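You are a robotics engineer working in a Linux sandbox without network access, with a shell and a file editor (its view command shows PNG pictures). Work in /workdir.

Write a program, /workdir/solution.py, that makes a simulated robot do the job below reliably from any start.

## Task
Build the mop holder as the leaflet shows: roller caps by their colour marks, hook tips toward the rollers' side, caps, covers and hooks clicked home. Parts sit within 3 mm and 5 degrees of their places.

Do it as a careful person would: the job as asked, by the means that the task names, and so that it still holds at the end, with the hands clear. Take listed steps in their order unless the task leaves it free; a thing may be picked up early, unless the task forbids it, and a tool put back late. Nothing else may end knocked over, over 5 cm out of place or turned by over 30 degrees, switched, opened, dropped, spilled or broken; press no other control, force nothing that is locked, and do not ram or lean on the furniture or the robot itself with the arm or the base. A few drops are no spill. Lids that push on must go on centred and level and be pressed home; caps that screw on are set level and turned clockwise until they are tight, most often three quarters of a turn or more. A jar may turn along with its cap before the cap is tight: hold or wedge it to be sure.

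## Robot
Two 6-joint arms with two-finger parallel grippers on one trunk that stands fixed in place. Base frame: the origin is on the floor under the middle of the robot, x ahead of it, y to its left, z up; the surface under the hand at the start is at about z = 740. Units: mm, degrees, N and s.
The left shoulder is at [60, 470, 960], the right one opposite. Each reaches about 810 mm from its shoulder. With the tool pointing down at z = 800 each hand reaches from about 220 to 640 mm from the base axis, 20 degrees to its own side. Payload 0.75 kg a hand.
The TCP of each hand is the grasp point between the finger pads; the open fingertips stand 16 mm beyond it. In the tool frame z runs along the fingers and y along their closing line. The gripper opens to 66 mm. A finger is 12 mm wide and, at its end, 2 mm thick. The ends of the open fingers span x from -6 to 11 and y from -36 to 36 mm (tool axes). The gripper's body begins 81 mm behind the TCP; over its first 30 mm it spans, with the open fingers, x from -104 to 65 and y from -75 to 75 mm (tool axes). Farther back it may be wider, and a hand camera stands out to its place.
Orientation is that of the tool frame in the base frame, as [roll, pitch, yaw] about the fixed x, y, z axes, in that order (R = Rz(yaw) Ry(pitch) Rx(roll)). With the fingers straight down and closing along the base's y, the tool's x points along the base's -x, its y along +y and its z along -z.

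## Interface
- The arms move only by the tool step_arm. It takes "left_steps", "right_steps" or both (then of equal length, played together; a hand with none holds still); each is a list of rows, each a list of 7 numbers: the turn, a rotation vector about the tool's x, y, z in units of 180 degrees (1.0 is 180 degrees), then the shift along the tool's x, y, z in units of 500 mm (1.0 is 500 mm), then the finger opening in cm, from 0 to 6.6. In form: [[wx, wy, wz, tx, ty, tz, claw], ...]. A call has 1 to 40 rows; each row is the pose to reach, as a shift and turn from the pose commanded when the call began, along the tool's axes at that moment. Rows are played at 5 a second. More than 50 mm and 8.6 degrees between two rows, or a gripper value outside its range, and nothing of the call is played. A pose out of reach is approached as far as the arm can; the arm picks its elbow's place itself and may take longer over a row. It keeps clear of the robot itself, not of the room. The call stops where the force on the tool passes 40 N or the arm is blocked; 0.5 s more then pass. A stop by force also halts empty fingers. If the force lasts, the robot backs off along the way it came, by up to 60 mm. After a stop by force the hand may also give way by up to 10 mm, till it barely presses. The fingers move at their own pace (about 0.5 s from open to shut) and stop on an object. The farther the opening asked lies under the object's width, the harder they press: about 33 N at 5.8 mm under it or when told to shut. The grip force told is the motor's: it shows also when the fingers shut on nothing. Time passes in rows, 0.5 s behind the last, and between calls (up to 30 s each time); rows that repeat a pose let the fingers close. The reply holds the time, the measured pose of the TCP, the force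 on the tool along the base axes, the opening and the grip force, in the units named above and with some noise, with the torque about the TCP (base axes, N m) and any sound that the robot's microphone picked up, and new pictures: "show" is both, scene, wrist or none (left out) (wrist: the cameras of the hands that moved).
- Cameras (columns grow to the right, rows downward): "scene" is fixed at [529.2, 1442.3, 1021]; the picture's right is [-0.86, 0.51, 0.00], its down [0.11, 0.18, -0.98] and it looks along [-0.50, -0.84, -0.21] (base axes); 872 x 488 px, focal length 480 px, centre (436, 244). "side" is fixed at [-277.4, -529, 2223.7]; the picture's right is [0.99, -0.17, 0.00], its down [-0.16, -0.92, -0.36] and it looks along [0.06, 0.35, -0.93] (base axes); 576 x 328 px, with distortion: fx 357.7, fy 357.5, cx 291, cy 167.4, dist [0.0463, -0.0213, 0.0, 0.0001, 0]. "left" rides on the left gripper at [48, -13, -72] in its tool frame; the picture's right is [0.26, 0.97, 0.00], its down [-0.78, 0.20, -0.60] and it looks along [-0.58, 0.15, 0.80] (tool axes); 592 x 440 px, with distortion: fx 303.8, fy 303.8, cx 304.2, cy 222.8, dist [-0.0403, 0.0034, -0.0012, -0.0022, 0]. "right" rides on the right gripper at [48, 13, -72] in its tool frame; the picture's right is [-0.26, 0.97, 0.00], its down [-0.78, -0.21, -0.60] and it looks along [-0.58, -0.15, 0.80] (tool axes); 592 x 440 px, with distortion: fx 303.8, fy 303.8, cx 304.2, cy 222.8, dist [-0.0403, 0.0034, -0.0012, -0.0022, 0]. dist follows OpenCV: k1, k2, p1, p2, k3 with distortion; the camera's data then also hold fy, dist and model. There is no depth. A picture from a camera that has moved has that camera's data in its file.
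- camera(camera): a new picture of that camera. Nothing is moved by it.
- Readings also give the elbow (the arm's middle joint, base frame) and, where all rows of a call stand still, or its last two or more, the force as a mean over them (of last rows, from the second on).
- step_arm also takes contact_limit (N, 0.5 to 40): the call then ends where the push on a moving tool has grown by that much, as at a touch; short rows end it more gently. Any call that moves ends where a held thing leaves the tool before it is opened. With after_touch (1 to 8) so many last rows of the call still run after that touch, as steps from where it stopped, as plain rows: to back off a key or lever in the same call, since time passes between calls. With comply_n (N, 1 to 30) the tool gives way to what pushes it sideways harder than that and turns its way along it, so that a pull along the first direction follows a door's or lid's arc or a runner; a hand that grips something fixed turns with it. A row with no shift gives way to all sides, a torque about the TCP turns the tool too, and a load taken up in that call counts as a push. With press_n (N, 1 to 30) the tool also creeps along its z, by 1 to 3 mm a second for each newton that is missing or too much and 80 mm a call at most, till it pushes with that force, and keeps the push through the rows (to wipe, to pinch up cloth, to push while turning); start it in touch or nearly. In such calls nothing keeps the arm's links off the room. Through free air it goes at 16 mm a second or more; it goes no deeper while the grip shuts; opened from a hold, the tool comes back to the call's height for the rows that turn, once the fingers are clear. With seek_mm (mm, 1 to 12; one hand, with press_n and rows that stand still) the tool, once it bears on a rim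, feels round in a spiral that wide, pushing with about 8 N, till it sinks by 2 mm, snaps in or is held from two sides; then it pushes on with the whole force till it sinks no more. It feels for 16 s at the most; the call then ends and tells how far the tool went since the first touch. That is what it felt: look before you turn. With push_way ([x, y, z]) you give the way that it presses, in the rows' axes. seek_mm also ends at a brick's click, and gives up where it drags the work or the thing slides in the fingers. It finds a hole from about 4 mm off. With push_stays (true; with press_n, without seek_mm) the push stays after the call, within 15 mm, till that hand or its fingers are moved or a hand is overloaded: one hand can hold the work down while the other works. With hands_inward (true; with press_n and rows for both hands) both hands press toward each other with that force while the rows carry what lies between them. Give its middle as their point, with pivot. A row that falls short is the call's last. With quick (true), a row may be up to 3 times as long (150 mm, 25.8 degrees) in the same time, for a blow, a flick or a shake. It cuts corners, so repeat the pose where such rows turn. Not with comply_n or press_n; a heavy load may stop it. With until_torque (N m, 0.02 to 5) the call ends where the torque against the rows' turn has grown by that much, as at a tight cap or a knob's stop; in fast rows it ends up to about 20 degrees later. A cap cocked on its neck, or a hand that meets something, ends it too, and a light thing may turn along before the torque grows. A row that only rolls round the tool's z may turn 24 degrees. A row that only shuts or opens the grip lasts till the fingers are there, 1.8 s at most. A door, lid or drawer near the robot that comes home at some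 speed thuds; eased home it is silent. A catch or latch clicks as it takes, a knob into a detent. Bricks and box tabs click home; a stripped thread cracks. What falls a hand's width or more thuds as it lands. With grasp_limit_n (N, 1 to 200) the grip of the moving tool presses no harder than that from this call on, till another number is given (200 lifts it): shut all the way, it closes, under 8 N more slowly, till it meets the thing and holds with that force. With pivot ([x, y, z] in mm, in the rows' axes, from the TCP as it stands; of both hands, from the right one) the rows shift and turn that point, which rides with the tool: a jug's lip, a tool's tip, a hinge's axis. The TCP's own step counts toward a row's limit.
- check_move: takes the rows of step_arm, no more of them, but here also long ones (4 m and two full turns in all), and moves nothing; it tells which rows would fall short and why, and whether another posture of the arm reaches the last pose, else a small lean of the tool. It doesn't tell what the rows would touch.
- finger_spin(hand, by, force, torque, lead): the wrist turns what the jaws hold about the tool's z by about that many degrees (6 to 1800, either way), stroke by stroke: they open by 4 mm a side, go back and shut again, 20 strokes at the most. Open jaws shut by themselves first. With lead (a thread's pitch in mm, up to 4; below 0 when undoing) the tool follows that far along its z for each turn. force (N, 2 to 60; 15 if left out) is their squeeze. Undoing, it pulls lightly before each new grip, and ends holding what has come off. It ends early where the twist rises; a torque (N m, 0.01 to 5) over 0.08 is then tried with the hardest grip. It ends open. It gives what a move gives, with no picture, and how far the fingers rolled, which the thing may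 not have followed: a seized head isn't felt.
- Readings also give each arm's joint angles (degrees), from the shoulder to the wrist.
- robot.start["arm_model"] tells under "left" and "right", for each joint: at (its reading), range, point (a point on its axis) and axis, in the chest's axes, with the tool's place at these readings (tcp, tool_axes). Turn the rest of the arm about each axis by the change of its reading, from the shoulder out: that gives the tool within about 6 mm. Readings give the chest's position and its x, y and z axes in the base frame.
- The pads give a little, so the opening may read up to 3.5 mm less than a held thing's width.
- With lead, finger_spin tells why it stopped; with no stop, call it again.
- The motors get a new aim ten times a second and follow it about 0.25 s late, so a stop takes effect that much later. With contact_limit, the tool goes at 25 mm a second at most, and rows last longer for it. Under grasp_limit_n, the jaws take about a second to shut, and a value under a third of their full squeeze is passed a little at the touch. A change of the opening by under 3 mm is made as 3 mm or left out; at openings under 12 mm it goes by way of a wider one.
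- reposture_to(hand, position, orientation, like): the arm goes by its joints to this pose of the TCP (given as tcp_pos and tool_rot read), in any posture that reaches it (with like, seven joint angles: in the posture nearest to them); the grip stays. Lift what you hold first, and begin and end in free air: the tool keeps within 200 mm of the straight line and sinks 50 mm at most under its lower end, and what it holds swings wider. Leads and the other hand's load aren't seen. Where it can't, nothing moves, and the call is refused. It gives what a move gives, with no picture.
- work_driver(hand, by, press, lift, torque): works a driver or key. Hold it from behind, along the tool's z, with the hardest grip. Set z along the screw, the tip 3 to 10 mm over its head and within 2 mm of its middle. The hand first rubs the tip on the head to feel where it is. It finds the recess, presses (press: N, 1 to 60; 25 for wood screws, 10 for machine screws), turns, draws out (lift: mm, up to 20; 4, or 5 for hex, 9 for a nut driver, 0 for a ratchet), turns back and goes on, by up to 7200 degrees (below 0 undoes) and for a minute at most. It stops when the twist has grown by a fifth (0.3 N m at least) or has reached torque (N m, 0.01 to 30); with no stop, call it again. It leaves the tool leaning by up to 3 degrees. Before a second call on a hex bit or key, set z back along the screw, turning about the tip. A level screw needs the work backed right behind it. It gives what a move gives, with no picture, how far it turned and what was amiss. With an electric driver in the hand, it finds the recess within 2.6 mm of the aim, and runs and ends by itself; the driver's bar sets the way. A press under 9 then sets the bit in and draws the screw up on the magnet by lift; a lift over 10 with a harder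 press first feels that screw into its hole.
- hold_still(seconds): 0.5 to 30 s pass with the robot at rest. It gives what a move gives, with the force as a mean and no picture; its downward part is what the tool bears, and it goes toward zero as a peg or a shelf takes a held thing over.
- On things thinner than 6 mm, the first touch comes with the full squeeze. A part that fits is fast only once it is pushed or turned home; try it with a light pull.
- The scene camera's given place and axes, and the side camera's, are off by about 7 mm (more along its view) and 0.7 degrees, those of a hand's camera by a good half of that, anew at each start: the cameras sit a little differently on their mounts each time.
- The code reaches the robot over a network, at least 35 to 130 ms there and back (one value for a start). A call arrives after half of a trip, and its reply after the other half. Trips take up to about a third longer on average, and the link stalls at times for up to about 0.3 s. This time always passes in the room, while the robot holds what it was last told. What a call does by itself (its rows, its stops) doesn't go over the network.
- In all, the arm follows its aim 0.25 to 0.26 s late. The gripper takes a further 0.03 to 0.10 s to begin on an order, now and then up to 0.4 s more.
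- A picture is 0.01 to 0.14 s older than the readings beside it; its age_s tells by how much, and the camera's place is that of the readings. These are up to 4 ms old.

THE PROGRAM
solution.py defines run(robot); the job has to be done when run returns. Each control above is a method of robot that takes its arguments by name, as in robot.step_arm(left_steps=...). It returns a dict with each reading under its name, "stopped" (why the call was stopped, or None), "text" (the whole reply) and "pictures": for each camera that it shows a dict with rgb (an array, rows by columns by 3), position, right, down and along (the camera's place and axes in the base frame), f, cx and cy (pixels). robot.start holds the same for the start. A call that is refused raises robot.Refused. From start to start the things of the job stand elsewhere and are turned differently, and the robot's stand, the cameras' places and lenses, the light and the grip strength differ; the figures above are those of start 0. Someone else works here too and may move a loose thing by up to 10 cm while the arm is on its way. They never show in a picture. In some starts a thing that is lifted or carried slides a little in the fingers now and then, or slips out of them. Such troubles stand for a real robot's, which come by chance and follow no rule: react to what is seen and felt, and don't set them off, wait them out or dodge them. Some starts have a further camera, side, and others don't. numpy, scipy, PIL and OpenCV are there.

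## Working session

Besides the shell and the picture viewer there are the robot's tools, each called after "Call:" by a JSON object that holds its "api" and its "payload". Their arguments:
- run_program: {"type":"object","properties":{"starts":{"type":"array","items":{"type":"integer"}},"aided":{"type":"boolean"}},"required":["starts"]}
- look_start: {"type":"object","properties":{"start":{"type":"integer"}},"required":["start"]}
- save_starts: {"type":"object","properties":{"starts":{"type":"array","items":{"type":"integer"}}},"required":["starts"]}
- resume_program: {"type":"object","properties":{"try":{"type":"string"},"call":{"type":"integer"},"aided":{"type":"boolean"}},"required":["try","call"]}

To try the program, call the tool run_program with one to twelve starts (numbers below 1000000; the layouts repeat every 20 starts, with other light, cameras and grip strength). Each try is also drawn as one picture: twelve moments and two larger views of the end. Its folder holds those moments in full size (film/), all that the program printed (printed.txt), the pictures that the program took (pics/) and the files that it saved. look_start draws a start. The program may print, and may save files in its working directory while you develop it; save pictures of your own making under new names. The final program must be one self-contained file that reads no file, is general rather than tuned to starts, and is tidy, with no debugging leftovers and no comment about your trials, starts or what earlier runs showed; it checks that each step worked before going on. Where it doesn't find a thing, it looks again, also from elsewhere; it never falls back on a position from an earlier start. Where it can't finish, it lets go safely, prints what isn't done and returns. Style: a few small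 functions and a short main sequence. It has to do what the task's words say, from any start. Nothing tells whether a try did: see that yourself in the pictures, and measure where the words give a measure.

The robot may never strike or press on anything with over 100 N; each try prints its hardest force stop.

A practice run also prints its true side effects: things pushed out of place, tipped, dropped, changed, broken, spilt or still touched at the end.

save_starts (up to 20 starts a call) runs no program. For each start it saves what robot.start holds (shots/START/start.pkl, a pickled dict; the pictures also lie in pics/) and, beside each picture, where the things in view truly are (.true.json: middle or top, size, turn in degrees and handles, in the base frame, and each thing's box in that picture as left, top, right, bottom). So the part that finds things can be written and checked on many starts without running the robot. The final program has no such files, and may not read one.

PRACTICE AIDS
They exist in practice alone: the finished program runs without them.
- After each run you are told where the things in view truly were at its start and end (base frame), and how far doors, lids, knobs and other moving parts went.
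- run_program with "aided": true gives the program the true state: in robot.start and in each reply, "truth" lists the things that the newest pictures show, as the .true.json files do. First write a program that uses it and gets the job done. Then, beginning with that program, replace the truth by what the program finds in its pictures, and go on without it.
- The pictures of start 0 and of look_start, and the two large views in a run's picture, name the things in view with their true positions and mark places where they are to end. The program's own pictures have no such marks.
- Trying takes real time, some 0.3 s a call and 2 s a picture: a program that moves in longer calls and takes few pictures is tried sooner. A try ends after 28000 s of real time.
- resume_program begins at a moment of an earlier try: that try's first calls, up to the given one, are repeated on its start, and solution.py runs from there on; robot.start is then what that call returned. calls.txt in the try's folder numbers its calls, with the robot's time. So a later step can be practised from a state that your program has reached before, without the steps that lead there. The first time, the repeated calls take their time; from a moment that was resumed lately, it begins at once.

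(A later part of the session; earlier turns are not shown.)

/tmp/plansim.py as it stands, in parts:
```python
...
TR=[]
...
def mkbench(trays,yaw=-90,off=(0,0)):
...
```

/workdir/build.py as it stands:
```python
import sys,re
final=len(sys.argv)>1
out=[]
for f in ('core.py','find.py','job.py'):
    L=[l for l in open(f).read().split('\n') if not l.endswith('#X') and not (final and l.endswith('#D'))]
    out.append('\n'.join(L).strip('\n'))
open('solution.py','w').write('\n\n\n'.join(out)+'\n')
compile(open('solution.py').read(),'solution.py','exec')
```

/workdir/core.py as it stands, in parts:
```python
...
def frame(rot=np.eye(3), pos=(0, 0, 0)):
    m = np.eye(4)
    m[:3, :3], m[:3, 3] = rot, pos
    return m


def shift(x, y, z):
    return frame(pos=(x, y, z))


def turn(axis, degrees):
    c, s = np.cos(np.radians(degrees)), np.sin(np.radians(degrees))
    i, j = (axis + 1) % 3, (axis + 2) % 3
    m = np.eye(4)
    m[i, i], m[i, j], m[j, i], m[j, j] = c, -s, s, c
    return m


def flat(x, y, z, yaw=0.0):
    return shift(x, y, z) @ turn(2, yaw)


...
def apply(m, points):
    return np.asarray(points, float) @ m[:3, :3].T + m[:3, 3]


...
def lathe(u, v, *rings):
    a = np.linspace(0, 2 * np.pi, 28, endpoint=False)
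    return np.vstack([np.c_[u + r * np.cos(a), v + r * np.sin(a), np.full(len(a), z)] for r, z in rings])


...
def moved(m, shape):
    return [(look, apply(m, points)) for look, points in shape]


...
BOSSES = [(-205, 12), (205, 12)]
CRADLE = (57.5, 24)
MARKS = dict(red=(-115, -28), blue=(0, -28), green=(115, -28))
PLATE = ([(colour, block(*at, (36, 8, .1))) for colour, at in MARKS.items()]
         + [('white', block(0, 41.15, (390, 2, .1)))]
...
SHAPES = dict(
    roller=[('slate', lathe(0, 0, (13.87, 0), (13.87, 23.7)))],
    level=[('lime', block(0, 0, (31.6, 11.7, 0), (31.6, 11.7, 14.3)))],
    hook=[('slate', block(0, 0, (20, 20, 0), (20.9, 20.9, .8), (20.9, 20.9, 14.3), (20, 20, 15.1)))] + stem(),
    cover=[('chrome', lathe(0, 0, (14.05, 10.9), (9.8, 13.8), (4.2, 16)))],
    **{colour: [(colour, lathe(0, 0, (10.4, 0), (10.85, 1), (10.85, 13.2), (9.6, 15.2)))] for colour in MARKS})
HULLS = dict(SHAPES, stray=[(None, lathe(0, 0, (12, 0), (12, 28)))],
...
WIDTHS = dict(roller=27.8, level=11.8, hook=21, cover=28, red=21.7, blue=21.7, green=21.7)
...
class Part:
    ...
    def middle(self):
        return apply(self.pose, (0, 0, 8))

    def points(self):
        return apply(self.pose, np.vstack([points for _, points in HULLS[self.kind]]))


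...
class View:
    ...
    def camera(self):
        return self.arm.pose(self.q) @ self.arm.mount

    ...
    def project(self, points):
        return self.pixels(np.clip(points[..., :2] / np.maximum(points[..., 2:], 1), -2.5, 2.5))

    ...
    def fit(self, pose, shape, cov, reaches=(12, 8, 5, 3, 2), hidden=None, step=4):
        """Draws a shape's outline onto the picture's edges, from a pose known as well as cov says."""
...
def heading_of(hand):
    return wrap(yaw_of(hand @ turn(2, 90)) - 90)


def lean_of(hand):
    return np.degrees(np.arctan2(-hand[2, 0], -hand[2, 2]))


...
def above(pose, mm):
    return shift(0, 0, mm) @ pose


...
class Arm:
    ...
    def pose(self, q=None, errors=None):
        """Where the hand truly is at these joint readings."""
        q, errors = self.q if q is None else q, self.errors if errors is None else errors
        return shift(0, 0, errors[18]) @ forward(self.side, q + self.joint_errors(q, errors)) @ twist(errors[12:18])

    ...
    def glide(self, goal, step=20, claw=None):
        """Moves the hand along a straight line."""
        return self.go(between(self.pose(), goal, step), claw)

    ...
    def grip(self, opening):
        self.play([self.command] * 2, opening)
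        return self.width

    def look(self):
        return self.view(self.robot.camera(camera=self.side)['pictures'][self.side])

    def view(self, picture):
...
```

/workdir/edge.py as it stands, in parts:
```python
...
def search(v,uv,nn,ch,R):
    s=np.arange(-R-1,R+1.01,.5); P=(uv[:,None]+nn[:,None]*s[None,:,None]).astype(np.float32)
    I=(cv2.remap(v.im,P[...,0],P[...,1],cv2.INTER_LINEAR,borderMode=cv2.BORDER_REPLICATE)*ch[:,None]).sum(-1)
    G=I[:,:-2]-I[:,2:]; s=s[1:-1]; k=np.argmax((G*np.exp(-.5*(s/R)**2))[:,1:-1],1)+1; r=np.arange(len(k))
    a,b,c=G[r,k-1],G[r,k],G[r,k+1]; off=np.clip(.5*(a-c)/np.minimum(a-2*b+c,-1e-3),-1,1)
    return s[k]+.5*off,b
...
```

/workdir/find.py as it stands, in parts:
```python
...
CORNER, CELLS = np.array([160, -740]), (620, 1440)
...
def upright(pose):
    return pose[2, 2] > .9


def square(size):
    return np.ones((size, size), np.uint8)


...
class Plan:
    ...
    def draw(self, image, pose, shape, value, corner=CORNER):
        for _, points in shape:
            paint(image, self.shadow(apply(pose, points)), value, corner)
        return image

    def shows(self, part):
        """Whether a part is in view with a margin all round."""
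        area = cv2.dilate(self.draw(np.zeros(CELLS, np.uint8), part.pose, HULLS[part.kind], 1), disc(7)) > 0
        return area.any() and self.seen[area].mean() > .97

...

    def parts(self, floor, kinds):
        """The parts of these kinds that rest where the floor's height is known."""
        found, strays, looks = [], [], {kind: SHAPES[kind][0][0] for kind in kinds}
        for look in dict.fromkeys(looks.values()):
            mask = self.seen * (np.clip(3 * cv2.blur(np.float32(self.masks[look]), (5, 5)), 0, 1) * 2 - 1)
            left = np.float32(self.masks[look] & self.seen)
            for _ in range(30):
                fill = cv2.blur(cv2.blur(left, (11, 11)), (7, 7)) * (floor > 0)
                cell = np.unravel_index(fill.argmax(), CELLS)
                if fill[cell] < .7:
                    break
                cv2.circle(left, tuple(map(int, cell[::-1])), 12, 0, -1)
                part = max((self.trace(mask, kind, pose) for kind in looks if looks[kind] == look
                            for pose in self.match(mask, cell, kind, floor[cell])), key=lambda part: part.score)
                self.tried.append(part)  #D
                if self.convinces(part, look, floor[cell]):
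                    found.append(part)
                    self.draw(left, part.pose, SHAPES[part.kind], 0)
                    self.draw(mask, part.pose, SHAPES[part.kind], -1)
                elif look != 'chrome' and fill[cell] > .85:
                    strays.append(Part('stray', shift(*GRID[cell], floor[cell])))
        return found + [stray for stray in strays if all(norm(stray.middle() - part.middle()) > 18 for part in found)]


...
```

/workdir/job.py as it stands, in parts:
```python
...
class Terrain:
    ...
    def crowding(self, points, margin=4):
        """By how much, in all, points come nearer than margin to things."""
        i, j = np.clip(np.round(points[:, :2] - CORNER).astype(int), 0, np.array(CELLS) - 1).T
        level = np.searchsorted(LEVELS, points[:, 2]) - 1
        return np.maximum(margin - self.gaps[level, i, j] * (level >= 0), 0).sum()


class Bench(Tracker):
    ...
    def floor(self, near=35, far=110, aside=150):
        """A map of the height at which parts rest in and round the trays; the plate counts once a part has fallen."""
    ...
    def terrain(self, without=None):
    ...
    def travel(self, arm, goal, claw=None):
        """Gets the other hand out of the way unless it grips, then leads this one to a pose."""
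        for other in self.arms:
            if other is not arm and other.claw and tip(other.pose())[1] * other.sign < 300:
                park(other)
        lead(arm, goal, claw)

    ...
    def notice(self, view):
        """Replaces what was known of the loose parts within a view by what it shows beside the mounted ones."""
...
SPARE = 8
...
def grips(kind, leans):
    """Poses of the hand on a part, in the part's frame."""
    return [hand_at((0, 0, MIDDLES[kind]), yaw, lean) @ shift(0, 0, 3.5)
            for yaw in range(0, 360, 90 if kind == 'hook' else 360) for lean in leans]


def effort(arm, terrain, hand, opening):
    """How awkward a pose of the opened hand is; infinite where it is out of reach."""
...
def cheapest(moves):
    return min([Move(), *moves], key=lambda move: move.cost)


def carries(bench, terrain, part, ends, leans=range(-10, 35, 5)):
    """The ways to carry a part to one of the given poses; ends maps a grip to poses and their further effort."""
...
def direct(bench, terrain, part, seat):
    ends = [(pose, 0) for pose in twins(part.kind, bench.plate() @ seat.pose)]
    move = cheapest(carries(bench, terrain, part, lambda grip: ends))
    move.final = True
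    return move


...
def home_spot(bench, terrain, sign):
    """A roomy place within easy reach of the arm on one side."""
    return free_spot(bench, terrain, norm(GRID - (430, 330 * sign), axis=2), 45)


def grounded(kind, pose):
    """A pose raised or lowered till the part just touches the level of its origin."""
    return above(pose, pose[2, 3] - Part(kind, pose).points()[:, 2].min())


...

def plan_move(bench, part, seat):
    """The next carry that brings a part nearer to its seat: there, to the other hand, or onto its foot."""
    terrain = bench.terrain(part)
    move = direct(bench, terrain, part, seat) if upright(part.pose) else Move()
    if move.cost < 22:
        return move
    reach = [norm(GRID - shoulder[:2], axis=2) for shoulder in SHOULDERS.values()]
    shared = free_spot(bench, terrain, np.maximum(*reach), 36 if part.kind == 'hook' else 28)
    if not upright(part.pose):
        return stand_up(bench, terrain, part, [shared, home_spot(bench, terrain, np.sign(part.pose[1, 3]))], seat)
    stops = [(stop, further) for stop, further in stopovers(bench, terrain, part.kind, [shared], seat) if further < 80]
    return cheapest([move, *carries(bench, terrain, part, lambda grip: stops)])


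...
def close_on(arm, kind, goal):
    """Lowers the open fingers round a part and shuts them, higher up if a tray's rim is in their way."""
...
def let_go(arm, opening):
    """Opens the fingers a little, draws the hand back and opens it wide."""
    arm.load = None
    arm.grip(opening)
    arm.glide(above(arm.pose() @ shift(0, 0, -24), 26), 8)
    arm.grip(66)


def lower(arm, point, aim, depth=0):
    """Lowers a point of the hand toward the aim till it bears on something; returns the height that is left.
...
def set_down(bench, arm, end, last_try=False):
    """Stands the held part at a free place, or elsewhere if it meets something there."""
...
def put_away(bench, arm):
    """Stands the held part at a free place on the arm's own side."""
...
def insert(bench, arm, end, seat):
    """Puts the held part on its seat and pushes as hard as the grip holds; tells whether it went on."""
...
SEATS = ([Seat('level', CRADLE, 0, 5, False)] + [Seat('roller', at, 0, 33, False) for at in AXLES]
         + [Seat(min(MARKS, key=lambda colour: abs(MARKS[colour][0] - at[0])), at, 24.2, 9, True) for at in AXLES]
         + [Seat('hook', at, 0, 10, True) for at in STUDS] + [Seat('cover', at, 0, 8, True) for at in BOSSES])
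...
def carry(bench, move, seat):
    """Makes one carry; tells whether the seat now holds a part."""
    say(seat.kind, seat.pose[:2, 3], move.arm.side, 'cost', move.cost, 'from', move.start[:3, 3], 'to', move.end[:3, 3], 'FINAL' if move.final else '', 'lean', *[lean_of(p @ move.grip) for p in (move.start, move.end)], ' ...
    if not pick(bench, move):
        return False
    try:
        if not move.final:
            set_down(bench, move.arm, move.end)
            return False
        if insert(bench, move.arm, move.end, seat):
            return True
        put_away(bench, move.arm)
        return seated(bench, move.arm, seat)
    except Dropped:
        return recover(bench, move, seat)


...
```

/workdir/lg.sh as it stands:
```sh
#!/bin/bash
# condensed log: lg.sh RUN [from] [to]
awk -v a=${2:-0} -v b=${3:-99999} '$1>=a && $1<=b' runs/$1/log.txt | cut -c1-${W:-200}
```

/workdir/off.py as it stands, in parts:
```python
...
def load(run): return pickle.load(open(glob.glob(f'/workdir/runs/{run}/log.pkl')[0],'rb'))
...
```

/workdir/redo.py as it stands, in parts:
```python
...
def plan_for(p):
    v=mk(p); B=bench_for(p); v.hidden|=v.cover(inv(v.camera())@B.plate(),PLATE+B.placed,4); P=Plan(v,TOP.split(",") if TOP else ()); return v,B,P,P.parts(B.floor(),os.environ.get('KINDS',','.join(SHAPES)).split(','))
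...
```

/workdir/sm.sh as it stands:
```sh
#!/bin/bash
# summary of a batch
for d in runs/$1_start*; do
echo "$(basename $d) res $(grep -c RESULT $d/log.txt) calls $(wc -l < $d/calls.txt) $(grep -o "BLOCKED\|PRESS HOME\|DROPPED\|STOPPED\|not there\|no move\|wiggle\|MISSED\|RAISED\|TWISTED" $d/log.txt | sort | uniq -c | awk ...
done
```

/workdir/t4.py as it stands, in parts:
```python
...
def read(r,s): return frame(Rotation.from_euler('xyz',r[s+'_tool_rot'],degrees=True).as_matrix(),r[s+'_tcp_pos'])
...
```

View /workdir/v/a.png

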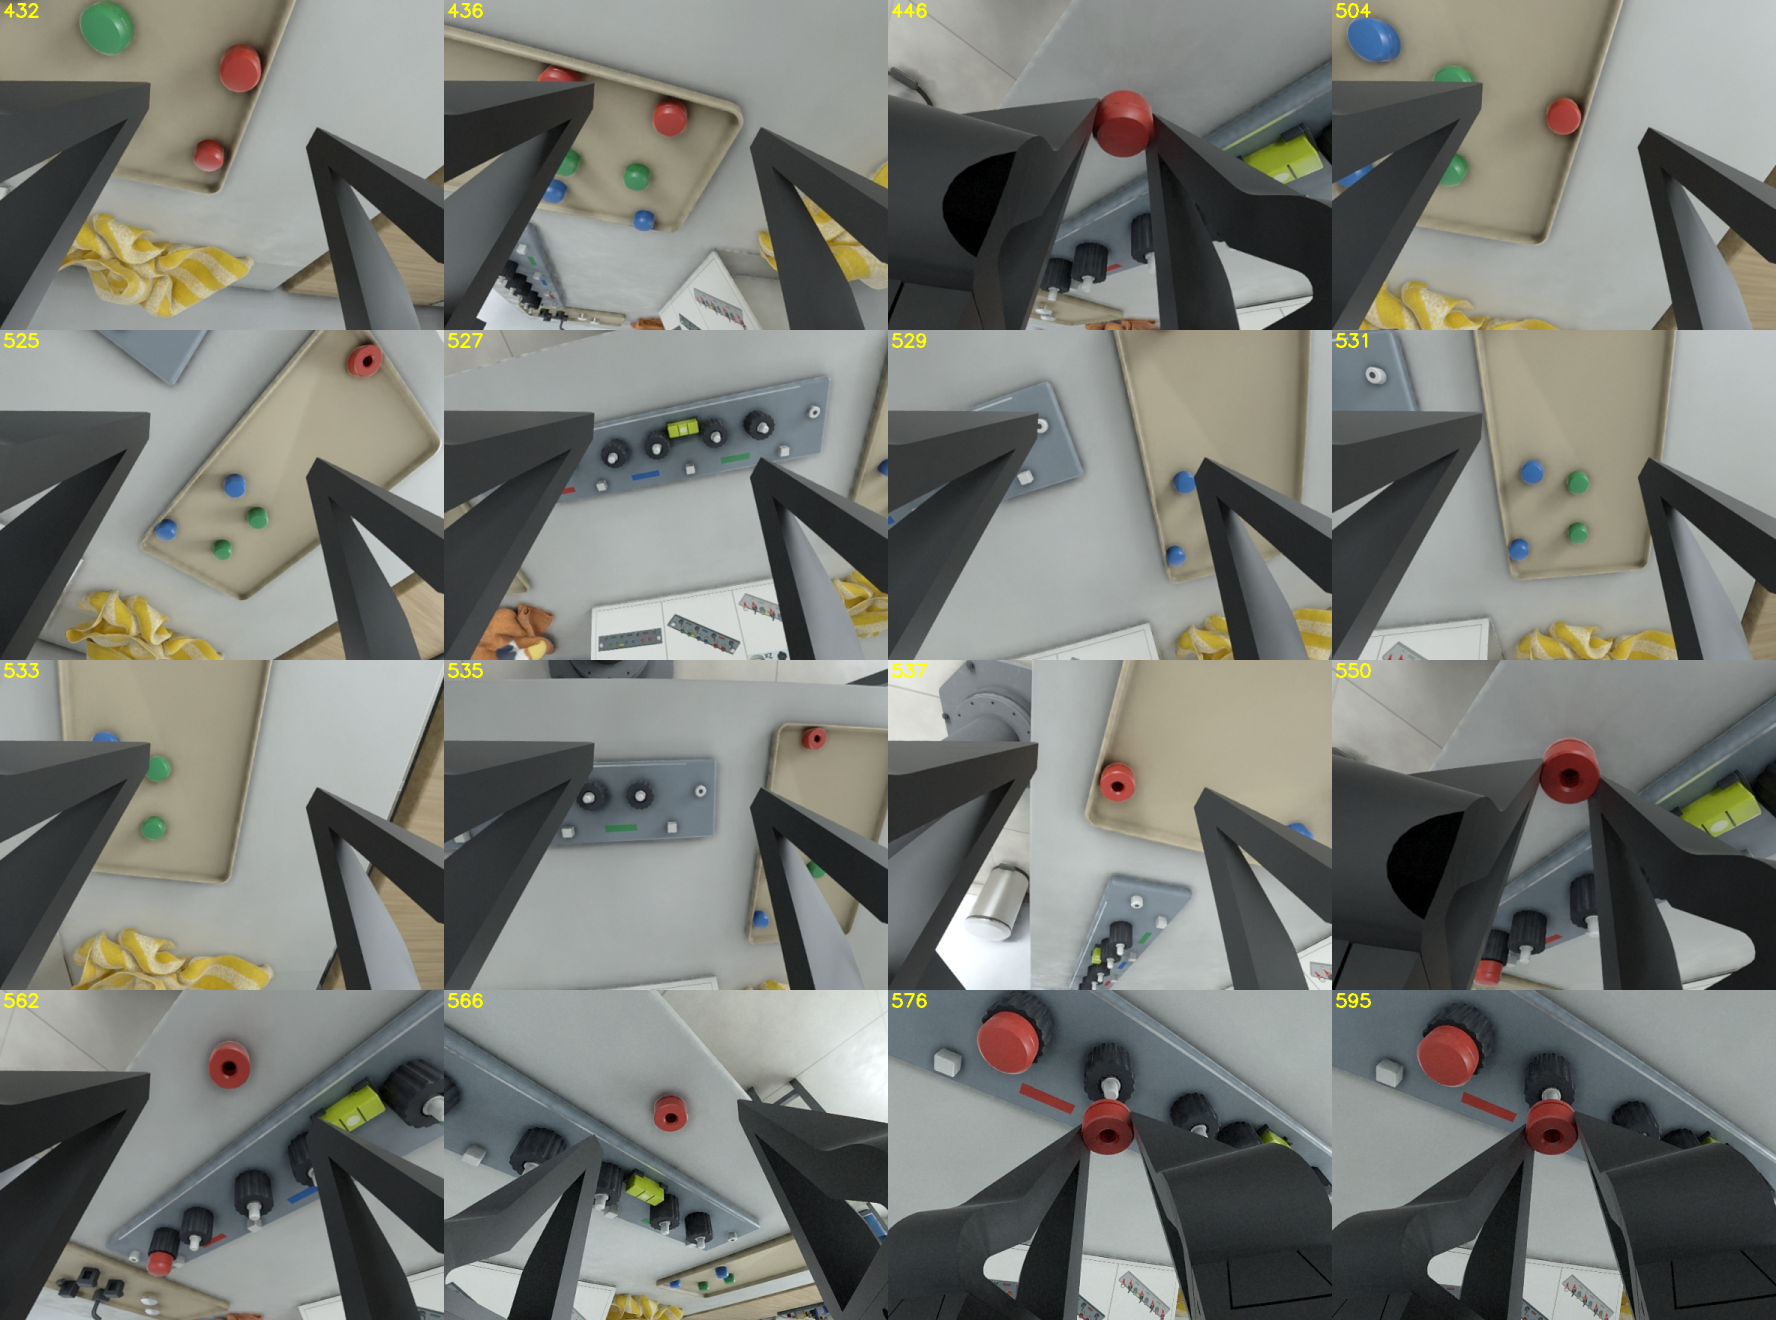

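```bash
cd /workdir && python3 - <<'E'
s=open('find.py').read()
a='''    def parts(self, floor, kinds):
'''
b='''    def hollow(self, part):
        """Whether a standing cap shows its dark hole, and so is on its head."""
        rings = self.view.project(apply(inv(self.camera) @ part.pose, lathe(0, 0, (2, CAP_TOP), (7.5, CAP_TOP))))
        light = cv2.remap(self.view.smooth, np.float32(rings).reshape(2, -1, 2), None, cv2.INTER_LINEAR).max(2)
        part.hole = np.median(light[0]) / np.median(light[1])  #D
        return np.median(light[0]) < .7 * np.median(light[1])

    def parts(self, floor, kinds):
'''
s=s.replace(a,b)
a='''                    self.draw(mask, part.pose, SHAPES[part.kind], -1)
'''
b=a+'''                    if part.kind in MARKS and upright(part.pose) and self.hollow(part):
                        part.pose = part.pose @ shift(0, 0, CAP_TOP) @ turn(1, 180)
'''
assert a in s
s=s.replace(a,b)
open('find.py','w').write(s)
s=open('core.py').read()
s=s.replace("(10.85, 13.2), (9.6, 15.2)))] for colour in MARKS})","(10.85, 13.2), (9.6, CAP_TOP)))] for colour in MARKS})")
s=s.replace("CRADLE = (57.5, 24)\n","CRADLE = (57.5, 24)\nCAP_TOP = 15.2\n")
open('core.py','w').write(s)
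E
cat > /tmp/hole.py <<'E'
import sys,os; sys.path.insert(0,'/workdir'); os.environ['KINDS']='red,green,blue'
from redo import *
import glob,re
R=[]
for run in sys.argv[1:]:
    keys={int(l.split()[0]) for l in open(f'/workdir/runs/{run}/log.txt') if ' sees ' in l and re.search(r'(re|gr|bl)\(',l)}
    for k,p in load(run)[1]:
        if k in keys and 'floor' in p:
            v,B,P,F=plan_for(p)
            R+=[(round(float(q.hole),2),run,k,q.kind,round(q.fit.share,2),bool(P.shows(q)),int(norm(q.middle()-P.camera[:3,3]))) for q in F if hasattr(q,'hole')]
R.sort(); print(len(R)); [print(r) for r in R[:10]]
E
(python3 /tmp/hole.py 033_start420 033_start441 033_start464 033_start486 033_start507 033_start528 032_start300 032_start302 032_start303 032_start305 > /tmp/h1.txt &) ; python3 /tmp/hole.py 033_start549 033_start570 033_start594 033_start615 033_start636 033_start657 032_start310 032_start311 032_start312 032_start313; sleep 20; cat /tmp/h1.txt; cat /tmp/inject.py
```

```text
469
(0.45, '032_start311', 494, 'green', np.float64(1.0), False, 162)
(0.66, '032_start313', 64, 'green', np.float64(1.0), False, 277)
(0.92, '033_start549', 211, 'green', np.float64(0.7), False, 209)
(0.92, '033_start570', 357, 'green', np.float64(0.7), True, 225)
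(0.92, '033_start657', 351, 'red', np.float64(0.69), True, 221)
(0.93, '032_start310', 556, 'green', np.float64(0.74), True, 207)
(0.93, '033_start549', 275, 'green', np.float64(0.73), False, 242)
(0.93, '033_start570', 583, 'green', np.float64(0.73), True, 208)
(0.93, '033_start615', 111, 'green', np.float64(0.86), True, 205)
(0.93, '033_start636', 316, 'red', np.float64(0.7), True, 234)
478
(0.27, '032_start305', 523, 'green', np.float64(0.92), False, 170)
(0.56, '033_start507', 473, 'green', np.float64(0.96), False, 174)
(0.78, '032_start302', 419, 'green', np.float64(1.0), False, 168)
(0.92, '033_start507', 476, 'green', np.float64(0.8), True, 174)
(0.93, '032_start302', 537, 'green', np.float64(0.71), True, 215)
(0.93, '032_start303', 309, 'green', np.float64(0.78), True, 230)
(0.93, '032_start305', 320, 'green', np.float64(0.76), True, 223)
(0.93, '032_start305', 394, 'green', np.float64(0.77), True, 218)
(0.93, '033_start420', 241, 'green', np.float64(0.75), False, 243)
(0.93, '033_start441', 184, 'blue', np.float64(0.75), True, 224)


# ---- test only: lets parts go on purpose
import random
_hover, _mount, _lead = hover, mount, lead
_state = dict(n=-1, todo=None)
_PLANS = [{1: 'on', 2: 'off', 3: 'way', 5: 'off', 7: 'on', 8: 'way', 9: 'off', 13: 'on', 14: 'off', 15: 'way', 17: 'on', 18: 'way'},
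          {0: 'on', 1: 'off', 2: 'way', 4: 'off', 6: 'way', 7: 'way', 10: 'off', 12: 'on', 13: 'way', 14: 'on', 16: 'off', 17: 'way', 18: 'off'}]
def _slip(arm):
    say('INJECT', _state['todo'], arm.load.kind, tip(arm.pose())); _state['todo'] = None
    arm.grip(WIDTHS[arm.load.kind] + 5); arm.grip(0)
def hover(bench, arm, local, height, claw=None):
    if arm.load and _state['todo'] == 'way':
        goal = above(bench.plate() @ local @ inv(arm.load.pose), height)
        way = arm.arc(arm.pose(), goal); mid = way[int(len(way) * random.uniform(.3, .85))]
        bench.travel(arm, above(mid, 815 - tip(mid)[2])); _slip(arm)
    seen = _hover(bench, arm, local, height, claw)
    if arm.load and _state['todo'] in ('on', 'off'):
        a = random.uniform(0, 6.28); r = 6 * (_state['todo'] == 'off')
        goal = shift(r * np.cos(a), r * np.sin(a), height - 5) @ seen @ inv(arm.load.pose)
        arm.glide(goal, 3); arm.settle(goal, 1, 3, 1, arm.load.pose[:3, 3], 4); _slip(arm)
    return seen
def mount(bench, seat):
    _state['n'] = SEATS.index(seat)
    _state['todo'] = _PLANS[int(bench.trays['left'][0, 3] > 445)].get(_state['n'])
    try:
        _mount(bench, seat)
    except Stuck as e:
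        say('STUCK', e); print('stuck', e)
    dump()
```

```bash
cd /workdir && python3 - <<'E'
s=open('find.py').read()
a='''        part.hole = np.median(light[0]) / np.median(light[1])  #D
        return np.median(light[0]) < .7 * np.median(light[1])
'''
b='''        part.hole = np.median(light[0]) / np.median(light[1])  #D
        if part.hole < .85: say('   HOLE', '%.2f' % part.hole, self.shows(part))  #D
        return np.median(light[0]) < .75 * np.median(light[1]) and self.shows(part)
'''
assert a in s
s=s.replace(a,b)
a='''def square(size):
'''
b='''def inverted(pose):
    return pose[2, 2] < -.9


def square(size):
'''
s=s.replace(a,b)
open('find.py','w').write(s)

s=open('job.py').read()
a='''def plan_move(bench, part, seat):
'''
b='''def strokes(kind, spot):
    """A cap's poses as it is turned over at a spot: almost on its side, on its side, and almost upright."""
    return [grounded(kind, spot @ shift(x, 0, 0) @ turn(1, angle)) for x, angle in ((0, 108), (-4, 90), (-4, 18))]


def lay_down(bench, terrain, part, arm):
    """The carry that tips a cap from its head onto its side, or else takes it as it is to a roomy place."""
    kind, home, (regrip,) = part.kind, home_spot(bench, terrain, arm.sign), grips(part.kind, [60])
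    ways = [strokes(kind, flat(*home, yaw)) for yaw in range(0, 360, 15)]
    tipped = [(way[0], 40 + effort(arm, terrain, way[1] @ regrip, WIDTHS[kind] + SPARE)) for way in ways]
    as_it_is = [(grounded(kind, flat(*home, yaw) @ turn(1, 180)), 150) for yaw in range(0, 360, 30)]
    return cheapest([*carries(bench, terrain, part, lambda grip: tipped, [150]),
                     *carries(bench, terrain, part, lambda grip: as_it_is, (160, 170, 180, 190))])


def plan_move(bench, part, seat):
'''
s=s.replace(a,b)
a='''    terrain = bench.terrain(part)
    move = direct('''
b='''    terrain = bench.terrain(part)
    if inverted(part.pose):
        return cheapest(lay_down(bench, terrain, part, arm) for arm in bench.arms)
    move = direct('''
assert a in s
s=s.replace(a,b)
a='''def hover(bench, arm, local, height, claw=None):
'''
b='''def turn_over(bench, arm, end):
    """Lets the held cap tip onto its side between the fingers, grips it from the other side and stands it up."""
    kind, (grip,) = arm.load.kind, grips(arm.load.kind, [60])
    spot = frame((end @ turn(1, -108))[:3, :3], (*end[:2, 3], Part(kind, end).points()[:, 2].min()))
    _, lying, standing = strokes(kind, spot)
    bench.travel(arm, above(end @ inv(arm.load.pose), 14))
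    if lower(arm, arm.load.pose[:3, 3], end[:3, 3]) > 7:
        return put_away(bench, arm)
    arm.load = None
    arm.grip(WIDTHS[kind] + SPARE)
    arm.glide(above(lying @ grip, 6))
    if close_on(arm, kind, lying @ grip):
        arm.load = Part(kind, inv(grip))
        return set_down(bench, arm, standing)
    let_go(arm, WIDTHS[kind] + SPARE)
    bench.notice(arm.look())


def hover(bench, arm, local, height, claw=None):
'''
s=s.replace(a,b)
a='''            set_down(bench, move.arm, move.end)
'''
b='''            (turn_over if inverted(move.start) and not inverted(move.end) else set_down)(bench, move.arm, move.end)
'''
assert a in s
s=s.replace(a,b)
open('job.py','w').write(s)
E
python3 build.py; cat /tmp/plansim.py | head -40
```

```text
import sys,glob,re,time
sys.path.insert(0,'/workdir')
from job import *
np.set_printoptions(precision=0,suppress=True,linewidth=200)
TR=[]
for d in sorted(glob.glob('/workdir/runs/02[79]_*')):
    t={m[1]:flat(float(m[2]),float(m[3]),TABLE,float(m[4])) for m in re.finditer(r'(left|right) tray \[ *(\S+) +(\S+) *\] (\S+)',open(d+'/log.txt').read())}
    if len(t)==2: TR.append(t)
def mkbench(trays,yaw=-90,off=(0,0)):
    b=object.__new__(Bench); b.arms=[]
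    for side in SHOULDERS:
        a=object.__new__(Arm); a.side=side; a.sign=np.sign(SHOULDERS[side][1]); a.errors=np.zeros(19); a.claw=66; a.load=None
        r=np.array([.26*a.sign,.97,0]); al=np.array([-.58,.15*a.sign,.8]); al/=norm(al); r-=al*(r@al); r/=norm(r)
        a.mount=frame(np.c_[r,np.cross(al,r),al],(48,-13*a.sign,-72)); b.arms.append(a)
    b.state=np.zeros(41); b.placed=[]; b.trays=trays; b.loose=[]; b.misses=[]; b.fallen=set()
    T=list(trays.values())
    mid=np.maximum(np.mean([apply(t,(-62,0,0)) for t in T],0),(STAND_X+195,-np.inf,0))
    b.state[-3:]=mid[0]+off[0],mid[1]+off[1],np.degrees(np.arctan2(*(T[0]-T[1])[1::-1,3]))+(0 if yaw>0 else 180)
    return b
if __name__=='__main__':
  rng=np.random.default_rng(int(sys.argv[1])); bad=0; hist=[]
  for trial in range(int(sys.argv[2])):
    trays=TR[rng.integers(len(TR))]; b=mkbench(trays,rng.choice([-90,90]),rng.uniform(-10,10,2))
    n=rng.choice([0,1,3,6,7,12,13,14,15,16,13,14,15,16,17,18]); seat=SEATS[n]
    for s in SEATS[:n]: b.placed+=moved(s.pose,SHAPES[s.kind])
    tray=trays['left' if 0<n<13 else 'right']; terr=b.terrain(); floor=b.floor()
    while True:
        p=apply(tray,(rng.uniform(-115,115),rng.uniform(-60,60),0))[:2]
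        a=rng.uniform(0,6.28); p+=rng.uniform(0,100)*np.array([np.cos(a),np.sin(a)])
        if p[0]<apply(tray,(-175,0,0))[0]: continue
        z=floor[tuple(np.round(p-CORNER).astype(int))]
        rest=LYING['hook'][rng.integers(4)] if seat.kind=='hook' and rng.random()<.6 else np.eye(4)
        part=Part(seat.kind,flat(*p,z,rng.uniform(0,360))@rest)
        if z in (TABLE,TRAY_FLOOR) and terr.crowding(part.points()+[0,0,1.5],1.5)==0: break
    b.loose=[part]; chain=[]; p0=part.middle(); up=upright(part.pose)
    for k in range(7):
        m=plan_move(b,part,seat)
        if not m.arm: chain.append('NONE'); break
        terr=b.terrain(part); op=WIDTHS[part.kind]+SPARE
        c=[terr.crowding(apply(x@m.grip,hand_points(op))) for x in (m.start,m.end)]
```

```bash
cd /workdir && python3 - <<'E'
s=open('job.py').read()
a='''    return cheapest([*carries(bench, terrain, part, lambda grip: tipped, [150]),
                     *carries(bench, terrain, part, lambda grip: as_it_is, (160, 170, 180, 190))])
'''
b='''    moves = [*carries(bench, terrain, part, lambda grip: tipped, [150]),
             *carries(bench, terrain, part, lambda grip: as_it_is, (160, 170, 180, 190))]
    return cheapest(move for move in moves if move.arm is arm)
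'''
assert a in s
open('job.py','w').write(s.replace(a,b))
E
python3 build.py; cat > /tmp/invsim.py <<'E'
import sys; sys.path.insert(0,'/tmp')
from plansim import *
rng=np.random.default_rng(1)
for trial in range(30):
    trays=TR[rng.integers(len(TR))]; b=mkbench(trays,rng.choice([-90,90]),rng.uniform(-10,10,2)); n=rng.integers(7,13); seat=SEATS[n]
    for s in SEATS[:n]: b.placed+=moved(s.pose,SHAPES[s.kind])
    b.fallen={seat.kind}; terr=b.terrain(); floor=b.floor()
    while True:
        p=np.array([rng.uniform(280,600),rng.uniform(-350,450)]); z=floor[tuple(np.round(p-CORNER).astype(int))]
        part=Part(seat.kind,flat(*p,z+15.2,0)@turn(1,180))
        if z>0 and terr.crowding(part.points()+[0,0,1.5],1.5)==0: break
    b.loose=[part]; t=time.time(); m=plan_move(b,part,seat)
    if not m.arm: print(p,z,'NONE'); continue
    print(p,z,m.arm.side,'%.0f'%m.cost,m.end[:3,3],'%.2f'%m.end[2,2],[int(lean_of(x@m.grip)) for x in (m.start,m.end)],[int(heading_of(x@m.grip)) for x in (m.start,m.end)],'%.1fs'%(time.time()-t))
E
python3 /tmp/invsim.py
```

```text
[545. -23.] 740.0 right 67 [ 430. -376.  758.] -0.31 [-29, 42] [-119, -104] 0.2s
[452. -86.] 752.0 right 53 [ 430. -330.  758.] -0.31 [-29, 42] [-75, -104] 0.2s
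[ 409. -187.] 752.0 right 52 [ 430. -376.  758.] -0.31 [-29, 42] [-30, -104] 0.2s
[588. 230.] 740.0 left 54 [431. 333. 758.] -0.31 [-29, 42] [105, 105] 0.2s
[476. 384.] 744.0 left 52 [430. 330. 758.] -0.31 [-29, 42] [120, 105] 0.2s
[300. 163.] 740.0 left 52 [430. 330. 758.] -0.31 [-29, 42] [59, 105] 0.2s
[443.  59.] 740.0 left 56 [430. 334. 758.] -0.31 [-30, 42] [-180, 105] 0.2s
[499. 280.] 744.0 left 52 [435. 316. 758.] -0.31 [-29, 42] [-105, -150] 0.2s
[560.  28.] 740.0 left 72 [433. 298. 758.] -0.31 [-29, 42] [120, 105] 0.2s
[510. 318.] 744.0 left 52 [430. 314. 758.] -0.31 [-29, 42] [59, 105] 0.2s
[ 588. -230.] 740.0 right 54 [ 430. -340.  758.] -0.31 [-29, 42] [-105, -104] 0.2s
[ 469. -330.] 740.0 right 53 [ 483. -307.  754.] -0.31 [-29, 42] [-105, -75] 0.2s
[ 491. -154.] 740.0 right 53 [ 430. -376.  758.] -0.31 [-29, 42] [-75, -104] 0.2s
[333. -50.] 752.0 right 53 [ 465. -311.  754.] -0.31 [-30, 42] [-180, -90] 0.3s
[ 282. -140.] 740.0 right 52 [ 430. -330.  758.] -0.31 [-29, 42] [59, -104] 0.2s
[489.  -5.] 740.0 right 61 [ 430. -330.  758.] -0.31 [-29, 42] [-150, -104] 0.2s
[ 454. -193.] 740.0 right 53 [ 473. -312.  754.] -0.31 [-29, 42] [-45, -90] 0.2s
[ 303. -144.] 740.0 right 52 [ 430. -330.  758.] -0.31 [-29, 42] [15, -104] 0.2s
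[415. 182.] 752.0 left 52 [430. 340. 758.] -0.31 [-29, 42] [90, 105] 0.2s
[512. -58.] 740.0 right 55 [ 430. -330.  758.] -0.31 [-29, 42] [-105, -104] 0.2s
[371. -99.] 740.0 right 52 [ 430. -340.  758.] -0.31 [-29, 42] [-30, -104] 0.2s
[528. 283.] 744.0 left 53 [430. 328. 758.] -0.31 [-29, 42] [75, 105] 0.2s
[ 440. -288.] 740.0 right 53 [ 468. -291.  754.] -0.31 [-29, 42] [-15, -59] 0.2s
[442. 278.] 744.0 left 52 [430. 330. 758.] -0.31 [-29, 42] [105, 105] 0.2s
[589. -29.] 740.0 NONE
[ 515. -200.] 740.0 right 53 [ 430. -330.  758.] -0.31 [-29, 42] [135, -104] 0.2s
[592. 150.] 740.0 left 56 [430. 340. 758.] -0.31 [-29, 42] [120, 105] 0.2s
[344. 441.] 740.0 left 52 [430. 330. 758.] -0.31 [-29, 42] [0, 105] 0.2s
[285.  45.] 740.0 left 52 [430. 330. 758.] -0.31 [-29, 42] [15, 105] 0.2s
[ 570. -337.] 744.0 right 53 [ 430. -330.  758.] -0.31 [-29, 42] [-90, -104] 0.2s
```

Call:
{"api": "run_program", "payload": {"starts": [934], "aided": false}}

```text
start 934: the program ran to its end; ended at 1311 s after 1014 calls; force stops 0; side effects: none; picture: runs/035_start934/film.png
truly, at the start (base frame, mm): mop holder plate middle [506.0, -24.0, 763.0], turned 51.0 degrees; rubber roller middle [388.0, 390.0, 756.0], turned 90.0 degrees; rubber roller middle [387.0, 340.0, 756.0], turned 90.0 degrees; rubber roller middle [387.0, 290.0, 756.0], turned 90.0 degrees; rubber roller middle [448.0, 390.0, 756.0], turned 90.0 degrees; rubber roller middle [447.0, 340.0, 756.0], turned 90.0 degrees; rubber roller middle [427.0, 225.0, 752.0], turned -39.0 degrees; spirit level middle [595.0, -347.0, 751.0], turned 22.0 degrees; red roller cap middle [600.0, 405.0, 752.0], turned -60.0 degrees; red roller cap middle [530.0, 409.0, 752.0], turned 57.0 degrees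; blue roller cap middle [605.0, 270.0, 752.0], turned 68.0 degrees; blue roller cap middle [513.0, 293.0, 752.0], turned -143.0 degrees; green roller cap middle [587.0, 339.0, 752.0], turned 90.0 degrees; green roller cap middle [527.0, 339.0, 752.0], turned 90.0 degrees; cloth hook middle [416.0, -357.0, 755.0], turned -55.0 degrees; cloth hook middle [398.0, -413.0, 755.0], turned 144.0 degrees
truly, at the end (base frame, mm): mop holder plate middle [434.0, -5.0, 763.0], turned 91.0 degrees; rubber roller middle [421.0, 85.0, 764.0], turned 30.0 degrees; rubber roller middle [420.0, 135.0, 764.0], turned 59.0 degrees; rubber roller middle [422.0, 19.0, 764.0], turned -14.0 degrees; rubber roller middle [423.0, -95.0, 764.0], turned 31.0 degrees; rubber roller middle [424.0, -145.0, 764.0], turned 31.0 degrees; rubber roller middle [422.0, -30.0, 764.0], turned -9.0 degrees; spirit level middle [409.0, 52.0, 759.0], turned 91.0 degrees; red roller cap middle [423.0, -95.0, 784.0], turned -53.0 degrees; red roller cap middle [424.0, -145.0, 784.0], turned -14.0 degrees; blue roller cap middle [422.0, 20.0, 784.0], turned 86.0 degrees; blue roller cap middle [423.0, -30.0, 784.0], turned 128.0 degrees; green roller cap middle [421.0, 135.0, 784.0], turned 59.0 degrees; green roller cap middle [421.0, 85.0, 784.0], turned 61.0 degrees; cloth hook middle [462.0, -62.0, 774.0], turned 92.0 degrees; cloth hook middle [459.0, 168.0, 774.0], turned 91.0 degrees
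solution.py:760: RuntimeWarning: invalid value encountered in scalar divide
  part.hole = np.median(light[0]) / np.median(light[1])  #D
```

```bash
cd /workdir && ./sm.sh 035; grep -n "DROPPED\|HOLE" runs/035_start934/log.txt; ./lg.sh 035_start934 400 560 | grep -v "lower\|push\| plate " | cut -c1-170 | head -70; sed -n 484,516p runs/034_start934/calls.txt | tr '\n' ';'
```

```text
035_start934 res 19 calls 1014  RAISED=2  no move=9  not there=5  wiggle=6  
 400    pick [-1.2  0.2 -1.7] 
 401    excess 3.4
 406    pick [-1.   0.3  1.5] RAISED
 407    excess 3.4
 412    pick [0.5 1.1 6.5] RAISED
 413    excess -0.3
 416    in hand 57 1.00 1.00 0.54 0.51 [-1.   0.2 -0.4  0.   0.  -0. ] 
 425    down -3.1
 429    sees re(339,0)99/98
 429 red [-140.   12.] right cost 0.6 from [339.9  -0.7 738.2] to [ 417.2 -161.9  776.2] FINAL lean 10.0 10.0 yaw 60.0 45.7
 433    sees re(339,-1)99/98
 438    pick [0.  0.2 1.1] 
 439    excess 0.4
 442    in hand 46 1.00 1.00 0.98 0.11 [-1.8 -0.2  0.4 -0.   0.   0. ] 
 463    heard snap
 468    RESULT red ok
 468 red [-90.  12.] left cost 25.9 from [596.5 408.2 744.1] to [339.   0. 740.]  lean 10.0 10.0 yaw -90.0 -60.0
 471    sees re(596,408)99/98 gr(585,335)99/96 gr(525,337)96/56?
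 474    pick [-0.6 -0.2  0.3] 
 475    excess 0.0
 478    in hand 56 1.00 1.00 0.57 0.58 [ 0.6  0.2  0.2  0.   0.  -0. ] 
 489    down -3.2
 493    sees re(339,0)99/98
 493 red [-90.  12.] right cost 0.4 from [339.2  -0.8 738. ] to [ 415.7 -113.1  776.2] FINAL lean 10.0 10.0 yaw 60.0 45.6
 497    sees re(338,-1)99/98
 501    pick [ 0.2  0.2 -0.8] 
 502    excess 0.4
 505    in hand 45 1.00 1.00 0.73 0.16 [-0.4 -0.1  0.4  0.   0.  -0. ] 
 521    heard snap
 526    RESULT red ok
 526 blue [-25.  12.] left cost 9.1 from [509.6 295.1 743.4] to [414.9 -47.9 776.2] FINAL lean 25.0 25.0 yaw 30.0 -59.5
 529    sees bl(512,296)99/90 gr(526,339)88/90 st(600,274)0/0? st(575,331)0/0?
 534    pick [ 0.8 -0.2  0.2] 
 535    excess 0.0
 538    in hand 53 1.00 1.00 0.96 0.10 [-0.2  0.3  0.7  0.   0.1 -0. ] 
 557       wiggle 0.5 [-0.5  0.1  0.8]
484 608.3 s step_arm;485 608.4 s camera;486 611.7 s step_arm;487 611.8 s camera;488 617.1 s step_arm;489 617.1 s camera;490 618.5 s step_arm;491 620.3 s step_arm;492 621.0 s step_arm;493 621.8 s step_arm;494 623.4 s step_arm;495 624.2 s step_arm;496 625.0 s step_arm;497 625.8 s step_arm;498 627.4 s step_arm;499 628.9 s step_arm;500 632.7 s step_arm;501 632.8 s camera;502 633.6 s step_arm;503 634.4 s step_arm;504 635.2 s step_arm;505 636.1 s step_arm;506 636.8 s step_arm;507 637.6 s step_arm;508 638.4 s step_arm;509 639.2 s step_arm;510 640.4 s step_arm;511 642.4 s step_arm;512 643.5 s step_arm;513 643.6 s camera;514 645.2 s step_arm;515 648.6 s step_arm;516 652.1 s step_arm;
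```

```bash
cd /workdir && python3 - <<'E'
import os
calls=[l.split() for l in open('runs/034_start934/calls.txt') if l[0].isdigit()]
cams=[int(c[0]) for c in calls if c[-1]=='camera']
pics=sorted(int(f.split('_')[0]) for f in os.listdir('runs/034_start934/pics') if f.endswith('png') and not f.startswith('000'))
print(len(cams),len(pics)); print([(p,c) for p,c in zip(pics,cams) if 420<p<570])
t={int(c[0]):float(c[1]) for c in calls}
c0=[c for p,c in zip(pics,cams) if p==504][0]
print([(k,round(t[k]-t[k-1],1),calls[k-1][-1][:4]) for k in range(c0,c0+22)])
E
grep -B3 -A1 "not there\|no move" runs/035_start934/log.txt | grep -v "lower\|push\| plate \|in hand" | cut -c1-170 | head -70
```

```text
293 293
[(421, 378), (423, 380), (432, 389), (436, 392), (446, 402), (461, 416), (465, 420), (475, 430), (501, 455), (504, 458), (525, 477), (527, 479), (529, 481), (531, 483), (533, 485), (535, 487), (537, 489), (550, 501), (562, 513), (566, 517)]
[(458, 0.1, 'came'), (459, 2.3, 'step'), (460, 1.8, 'step'), (461, 0.8, 'step'), (462, 0.8, 'step'), (463, 5.7, 'step'), (464, 1.2, 'step'), (465, 0.8, 'step'), (466, 0.8, 'step'), (467, 5.8, 'step'), (468, 1.4, 'step'), (469, 0.7, 'step'), (470, 1.2, 'step'), (471, 1.6, 'step'), (472, 2.3, 'step'), (473, 0.8, 'repo'), (474, 1.1, 'step'), (475, 2.0, 'step'), (476, 1.2, 'step'), (477, 0.1, 'came'), (478, 2.8, 'step'), (479, 0.1, 'came')]
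 722    sees ho_(410,-344)91/58 ho_(477,-354)57/81 co(558,-350)87/78?
 722 hook [-57.5 -28. ] right cost 41.1 from [ 473.4 -347.3  752. ] to [ 470.  -342.   747.1]  lean 42.0 -30.0 yaw 118.5 90.0
 725    sees ho_(474,-348)91/79 ho_(411,-420)91/63 co(558,-352)92/97
 725    not there
 725 hook [-57.5 -28. ] right cost 42.4 from [ 405.8 -338.3  756.2] to [ 417.  -343.   747.1]  lean 41.9 -30.0 yaw 129.8 60.0
--
 798    sees ho(333,0)92/55?
 798 hook [ 57.5 -28. ] left cost 7.9 from [339.   0. 740.] to [448.8  41.6 752. ] FINAL lean 20.0 20.0 yaw 0.0 -88.8
 802    sees ho(332,0)79/81
 802    not there
 802 hook [ 57.5 -28. ] left cost 6.5 from [333.    0.2 740.3] to [448.8  41.6 752. ] FINAL lean 20.0 20.0 yaw -87.1 -88.8
 805    sees ho(334,1)99/97
 805    not there
 805 hook [ 57.5 -28. ] left cost 17.8 from [334.3   1.4 740.1] to [448.8  41.6 752. ] FINAL lean 30.0 30.0 yaw 2.7 -88.8
 808    sees ho(333,0)80/82
 808    not there
 808 hook [ 57.5 -28. ] left cost 23.0 from [333.2   0.2 740.2] to [448.8  41.6 752. ] FINAL lean 5.0 5.0 yaw -86.4 -88.8
 811    sees ho(333,0)99/98
 811    not there
 811 hook [ 57.5 -28. ] left cost 25.1 from [333.9   0.8 740.2] to [448.8  41.6 752. ] FINAL lean 5.0 5.0 yaw 3.1 -88.8
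--
 844    RESULT hook ok
 844 no move for hook
 846    sees 
 846 no move for hook
 848    sees 
 848 no move for hook
 850    sees 
 850 no move for hook
 852    sees 
 852 no move for hook
 854    sees 
 854 no move for hook
 856    sees 
 856 no move for hook
 858    sees 
 858 no move for hook
 860    sees 
 860 no move for hook
 862    sees ho_(409,-420)99/97
```

```bash
cd /workdir && ./lg.sh 035_start934 0 45 | grep "tray\|mount"; ./lg.sh 035_start934 385 402 | grep -v "lower\|push\| plate " | cut -c1-170; ./lg.sh 035_start934 805 830 | grep -v "lower\|push\| plate " | cut -c1-170;  python3 off.py 035_start934 z 390-416 798-815; grep -h "RAISED" runs/03[0-3]*/log.txt | wc -l; grep -B4 -A3 "RAISED" runs/03[1-3]*/log.txt | grep -v "lower\|push\| plate \|sees" | cut -c6-190 | head -70
```

```text
   3 right mount 0.96 [ 52.3  16.2 -74.9]
  13 left mount 0.78 [ 39.6 -12.2 -66.4]
  26 left tray [493.  338.5] 0.0
  28 right tray [ 494.5 -375.2] 0.5
 390    RESULT roller ok
 390 red [-140.   12.] left cost 22.1 from [524.7 412.1 744. ] to [339.   0. 740.]  lean 10.0 10.0 yaw -0.0 -60.0
 392    sees re(525,411)99/98 re(596,408)99/79 bl(509,295)99/98
 400    pick [-1.2  0.2 -1.7] 
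 401    excess 3.4
 805    sees ho(334,1)99/97
 805    not there
 805 hook [ 57.5 -28. ] left cost 17.8 from [334.3   1.4 740.1] to [448.8  41.6 752. ] FINAL lean 30.0 30.0 yaw 2.7 -88.8
 808    sees ho(333,0)80/82
 808    not there
 808 hook [ 57.5 -28. ] left cost 23.0 from [333.2   0.2 740.2] to [448.8  41.6 752. ] FINAL lean 5.0 5.0 yaw -86.4 -88.8
 811    sees ho(333,0)99/98
 811    not there
 811 hook [ 57.5 -28. ] left cost 25.1 from [333.9   0.8 740.2] to [448.8  41.6 752. ] FINAL lean 5.0 5.0 yaw 3.1 -88.8
 814    sees ho(333,0)98/95
 820    pick [-0.4  0.1  0.2] 
 821    excess 1.4
 824    in hand 90 0.75 0.15 0.18 0.16 0.32 0.33 0.53 [-1.6 -0.3 -0.4 -0.1  0.   0. ] 
7
031_start208/log.txt- 428    RESULT blue ok
031_start208/log.txt- 428 blue [25. 12.] left cost 7.4 from [481.8 311.5 743. ] to [387.9   3.9 776.2] FINAL lean 10.1 10.0 yaw 0.0 -57.8
031_start208/log.txt- 436    pick [ 0.1 -0.6 -0.4] excess 3.4 
031_start208/log.txt: 440    pick [ 0.4 -0.2  4.3] excess 0.2 RAISED
031_start208/log.txt- 443    in hand 56 1.00 0.96 0.61 0.19 [-1.4  0.5 -0.4  0.   0.   0. ] 

032_start310/log.txt- 726    RESULT hook ok
032_start310/log.txt- 726 hook [ 57.5 -28. ] right cost 81.7 from [ 457.1 -467.1  750.7] to [356.    0.  744.4]  lean -21.9 42.0 yaw -2.8 0.0
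032_start310/log.txt- 733    pick [1.9 0.4 5.6] 
032_start310/log.txt: 737    pick [1.7 0.4 5.8] RAISED
032_start310/log.txt- 738    excess 1.3
032_start310/log.txt- 741    in hand 109 0.86 0.72 0.29 0.20 0.56 0.39 0.50 [ 0.3  0.1 -0.5  0.   0.2 -0.1] 

032_start319/log.txt- 410 red [-90.  12.] left cost 7.1 from [438.4 397.6 743.8] to [380.   66.5 776.2] FINAL lean 5.0 5.0 yaw -0.0 -59.6
032_start319/log.txt- 419    pick [-0.3 -0.  -0.3] 
032_start319/log.txt- 420    excess 3.3
032_start319/log.txt: 423    pick [0.3 0.6 4.5] RAISED
032_start319/log.txt- 424    excess -0.1
032_start319/log.txt- 427    in hand 45 1.00 1.00 1.00 0.62 [-2.1 -0.1  0.4 -0.  -0.   0. ] 

033_start507/log.txt- 405 red [-90.  12.] left cost 0.8 from [572.7 444.2 743.6] to [436.7 112.9 776.2] FINAL lean 5.0 5.0 yaw -0.0 -44.7
033_start507/log.txt- 410    pick [-0.6  0.6  0.6] 
033_start507/log.txt- 411    excess 2.8
033_start507/log.txt: 414    pick [ 0.5 -0.9  4.9] RAISED
033_start507/log.txt- 415    excess 2.5
033_start507/log.txt: 417    pick [-0.4 -0.4  7.1] RAISED
033_start507/log.txt- 418    excess -20.7
033_start507/log.txt- 418    MISSED

033_start507/log.txt- 435 red [-90.  12.] left cost 8.2 from [584.4 443.  742.8] to [436.7 112.9 776.2] FINAL lean 0.0 0.0 yaw -0.0 -44.7
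033_start507/log.txt- 441    pick [-0.1  0.1  0.3] 
033_start507/log.txt- 442    excess 2.8
033_start507/log.txt: 444    pick [0.5 0.4 3.9] RAISED
033_start507/log.txt- 445    excess 0.0
033_start507/log.txt- 448    in hand 46 1.00 1.00 0.73 0.57 [ 0.4 -0.   0.2  0.  -0.   0. ] 

033_start570/log.txt- 827    RESULT hook ok
033_start570/log.txt- 827 hook [172.5 -28. ] right cost 83.5 from [ 455.6 -468.7  750.9] to [356.    0.  744.4]  lean -21.9 42.0 yaw -2.1 120.0
033_start570/log.txt- 835    pick [ 1.9 -0.2  5.8] 
033_start570/log.txt: 839    pick [ 1.8 -0.2  5.9] RAISED
033_start570/log.txt- 840    excess 1.4
033_start570/log.txt- 843    in hand 115 0.86 0.84 0.25 0.11 0.55 0.39 0.43 [ 1.   0.3 -0.8  0.1 -0.3 -0.2] 
```

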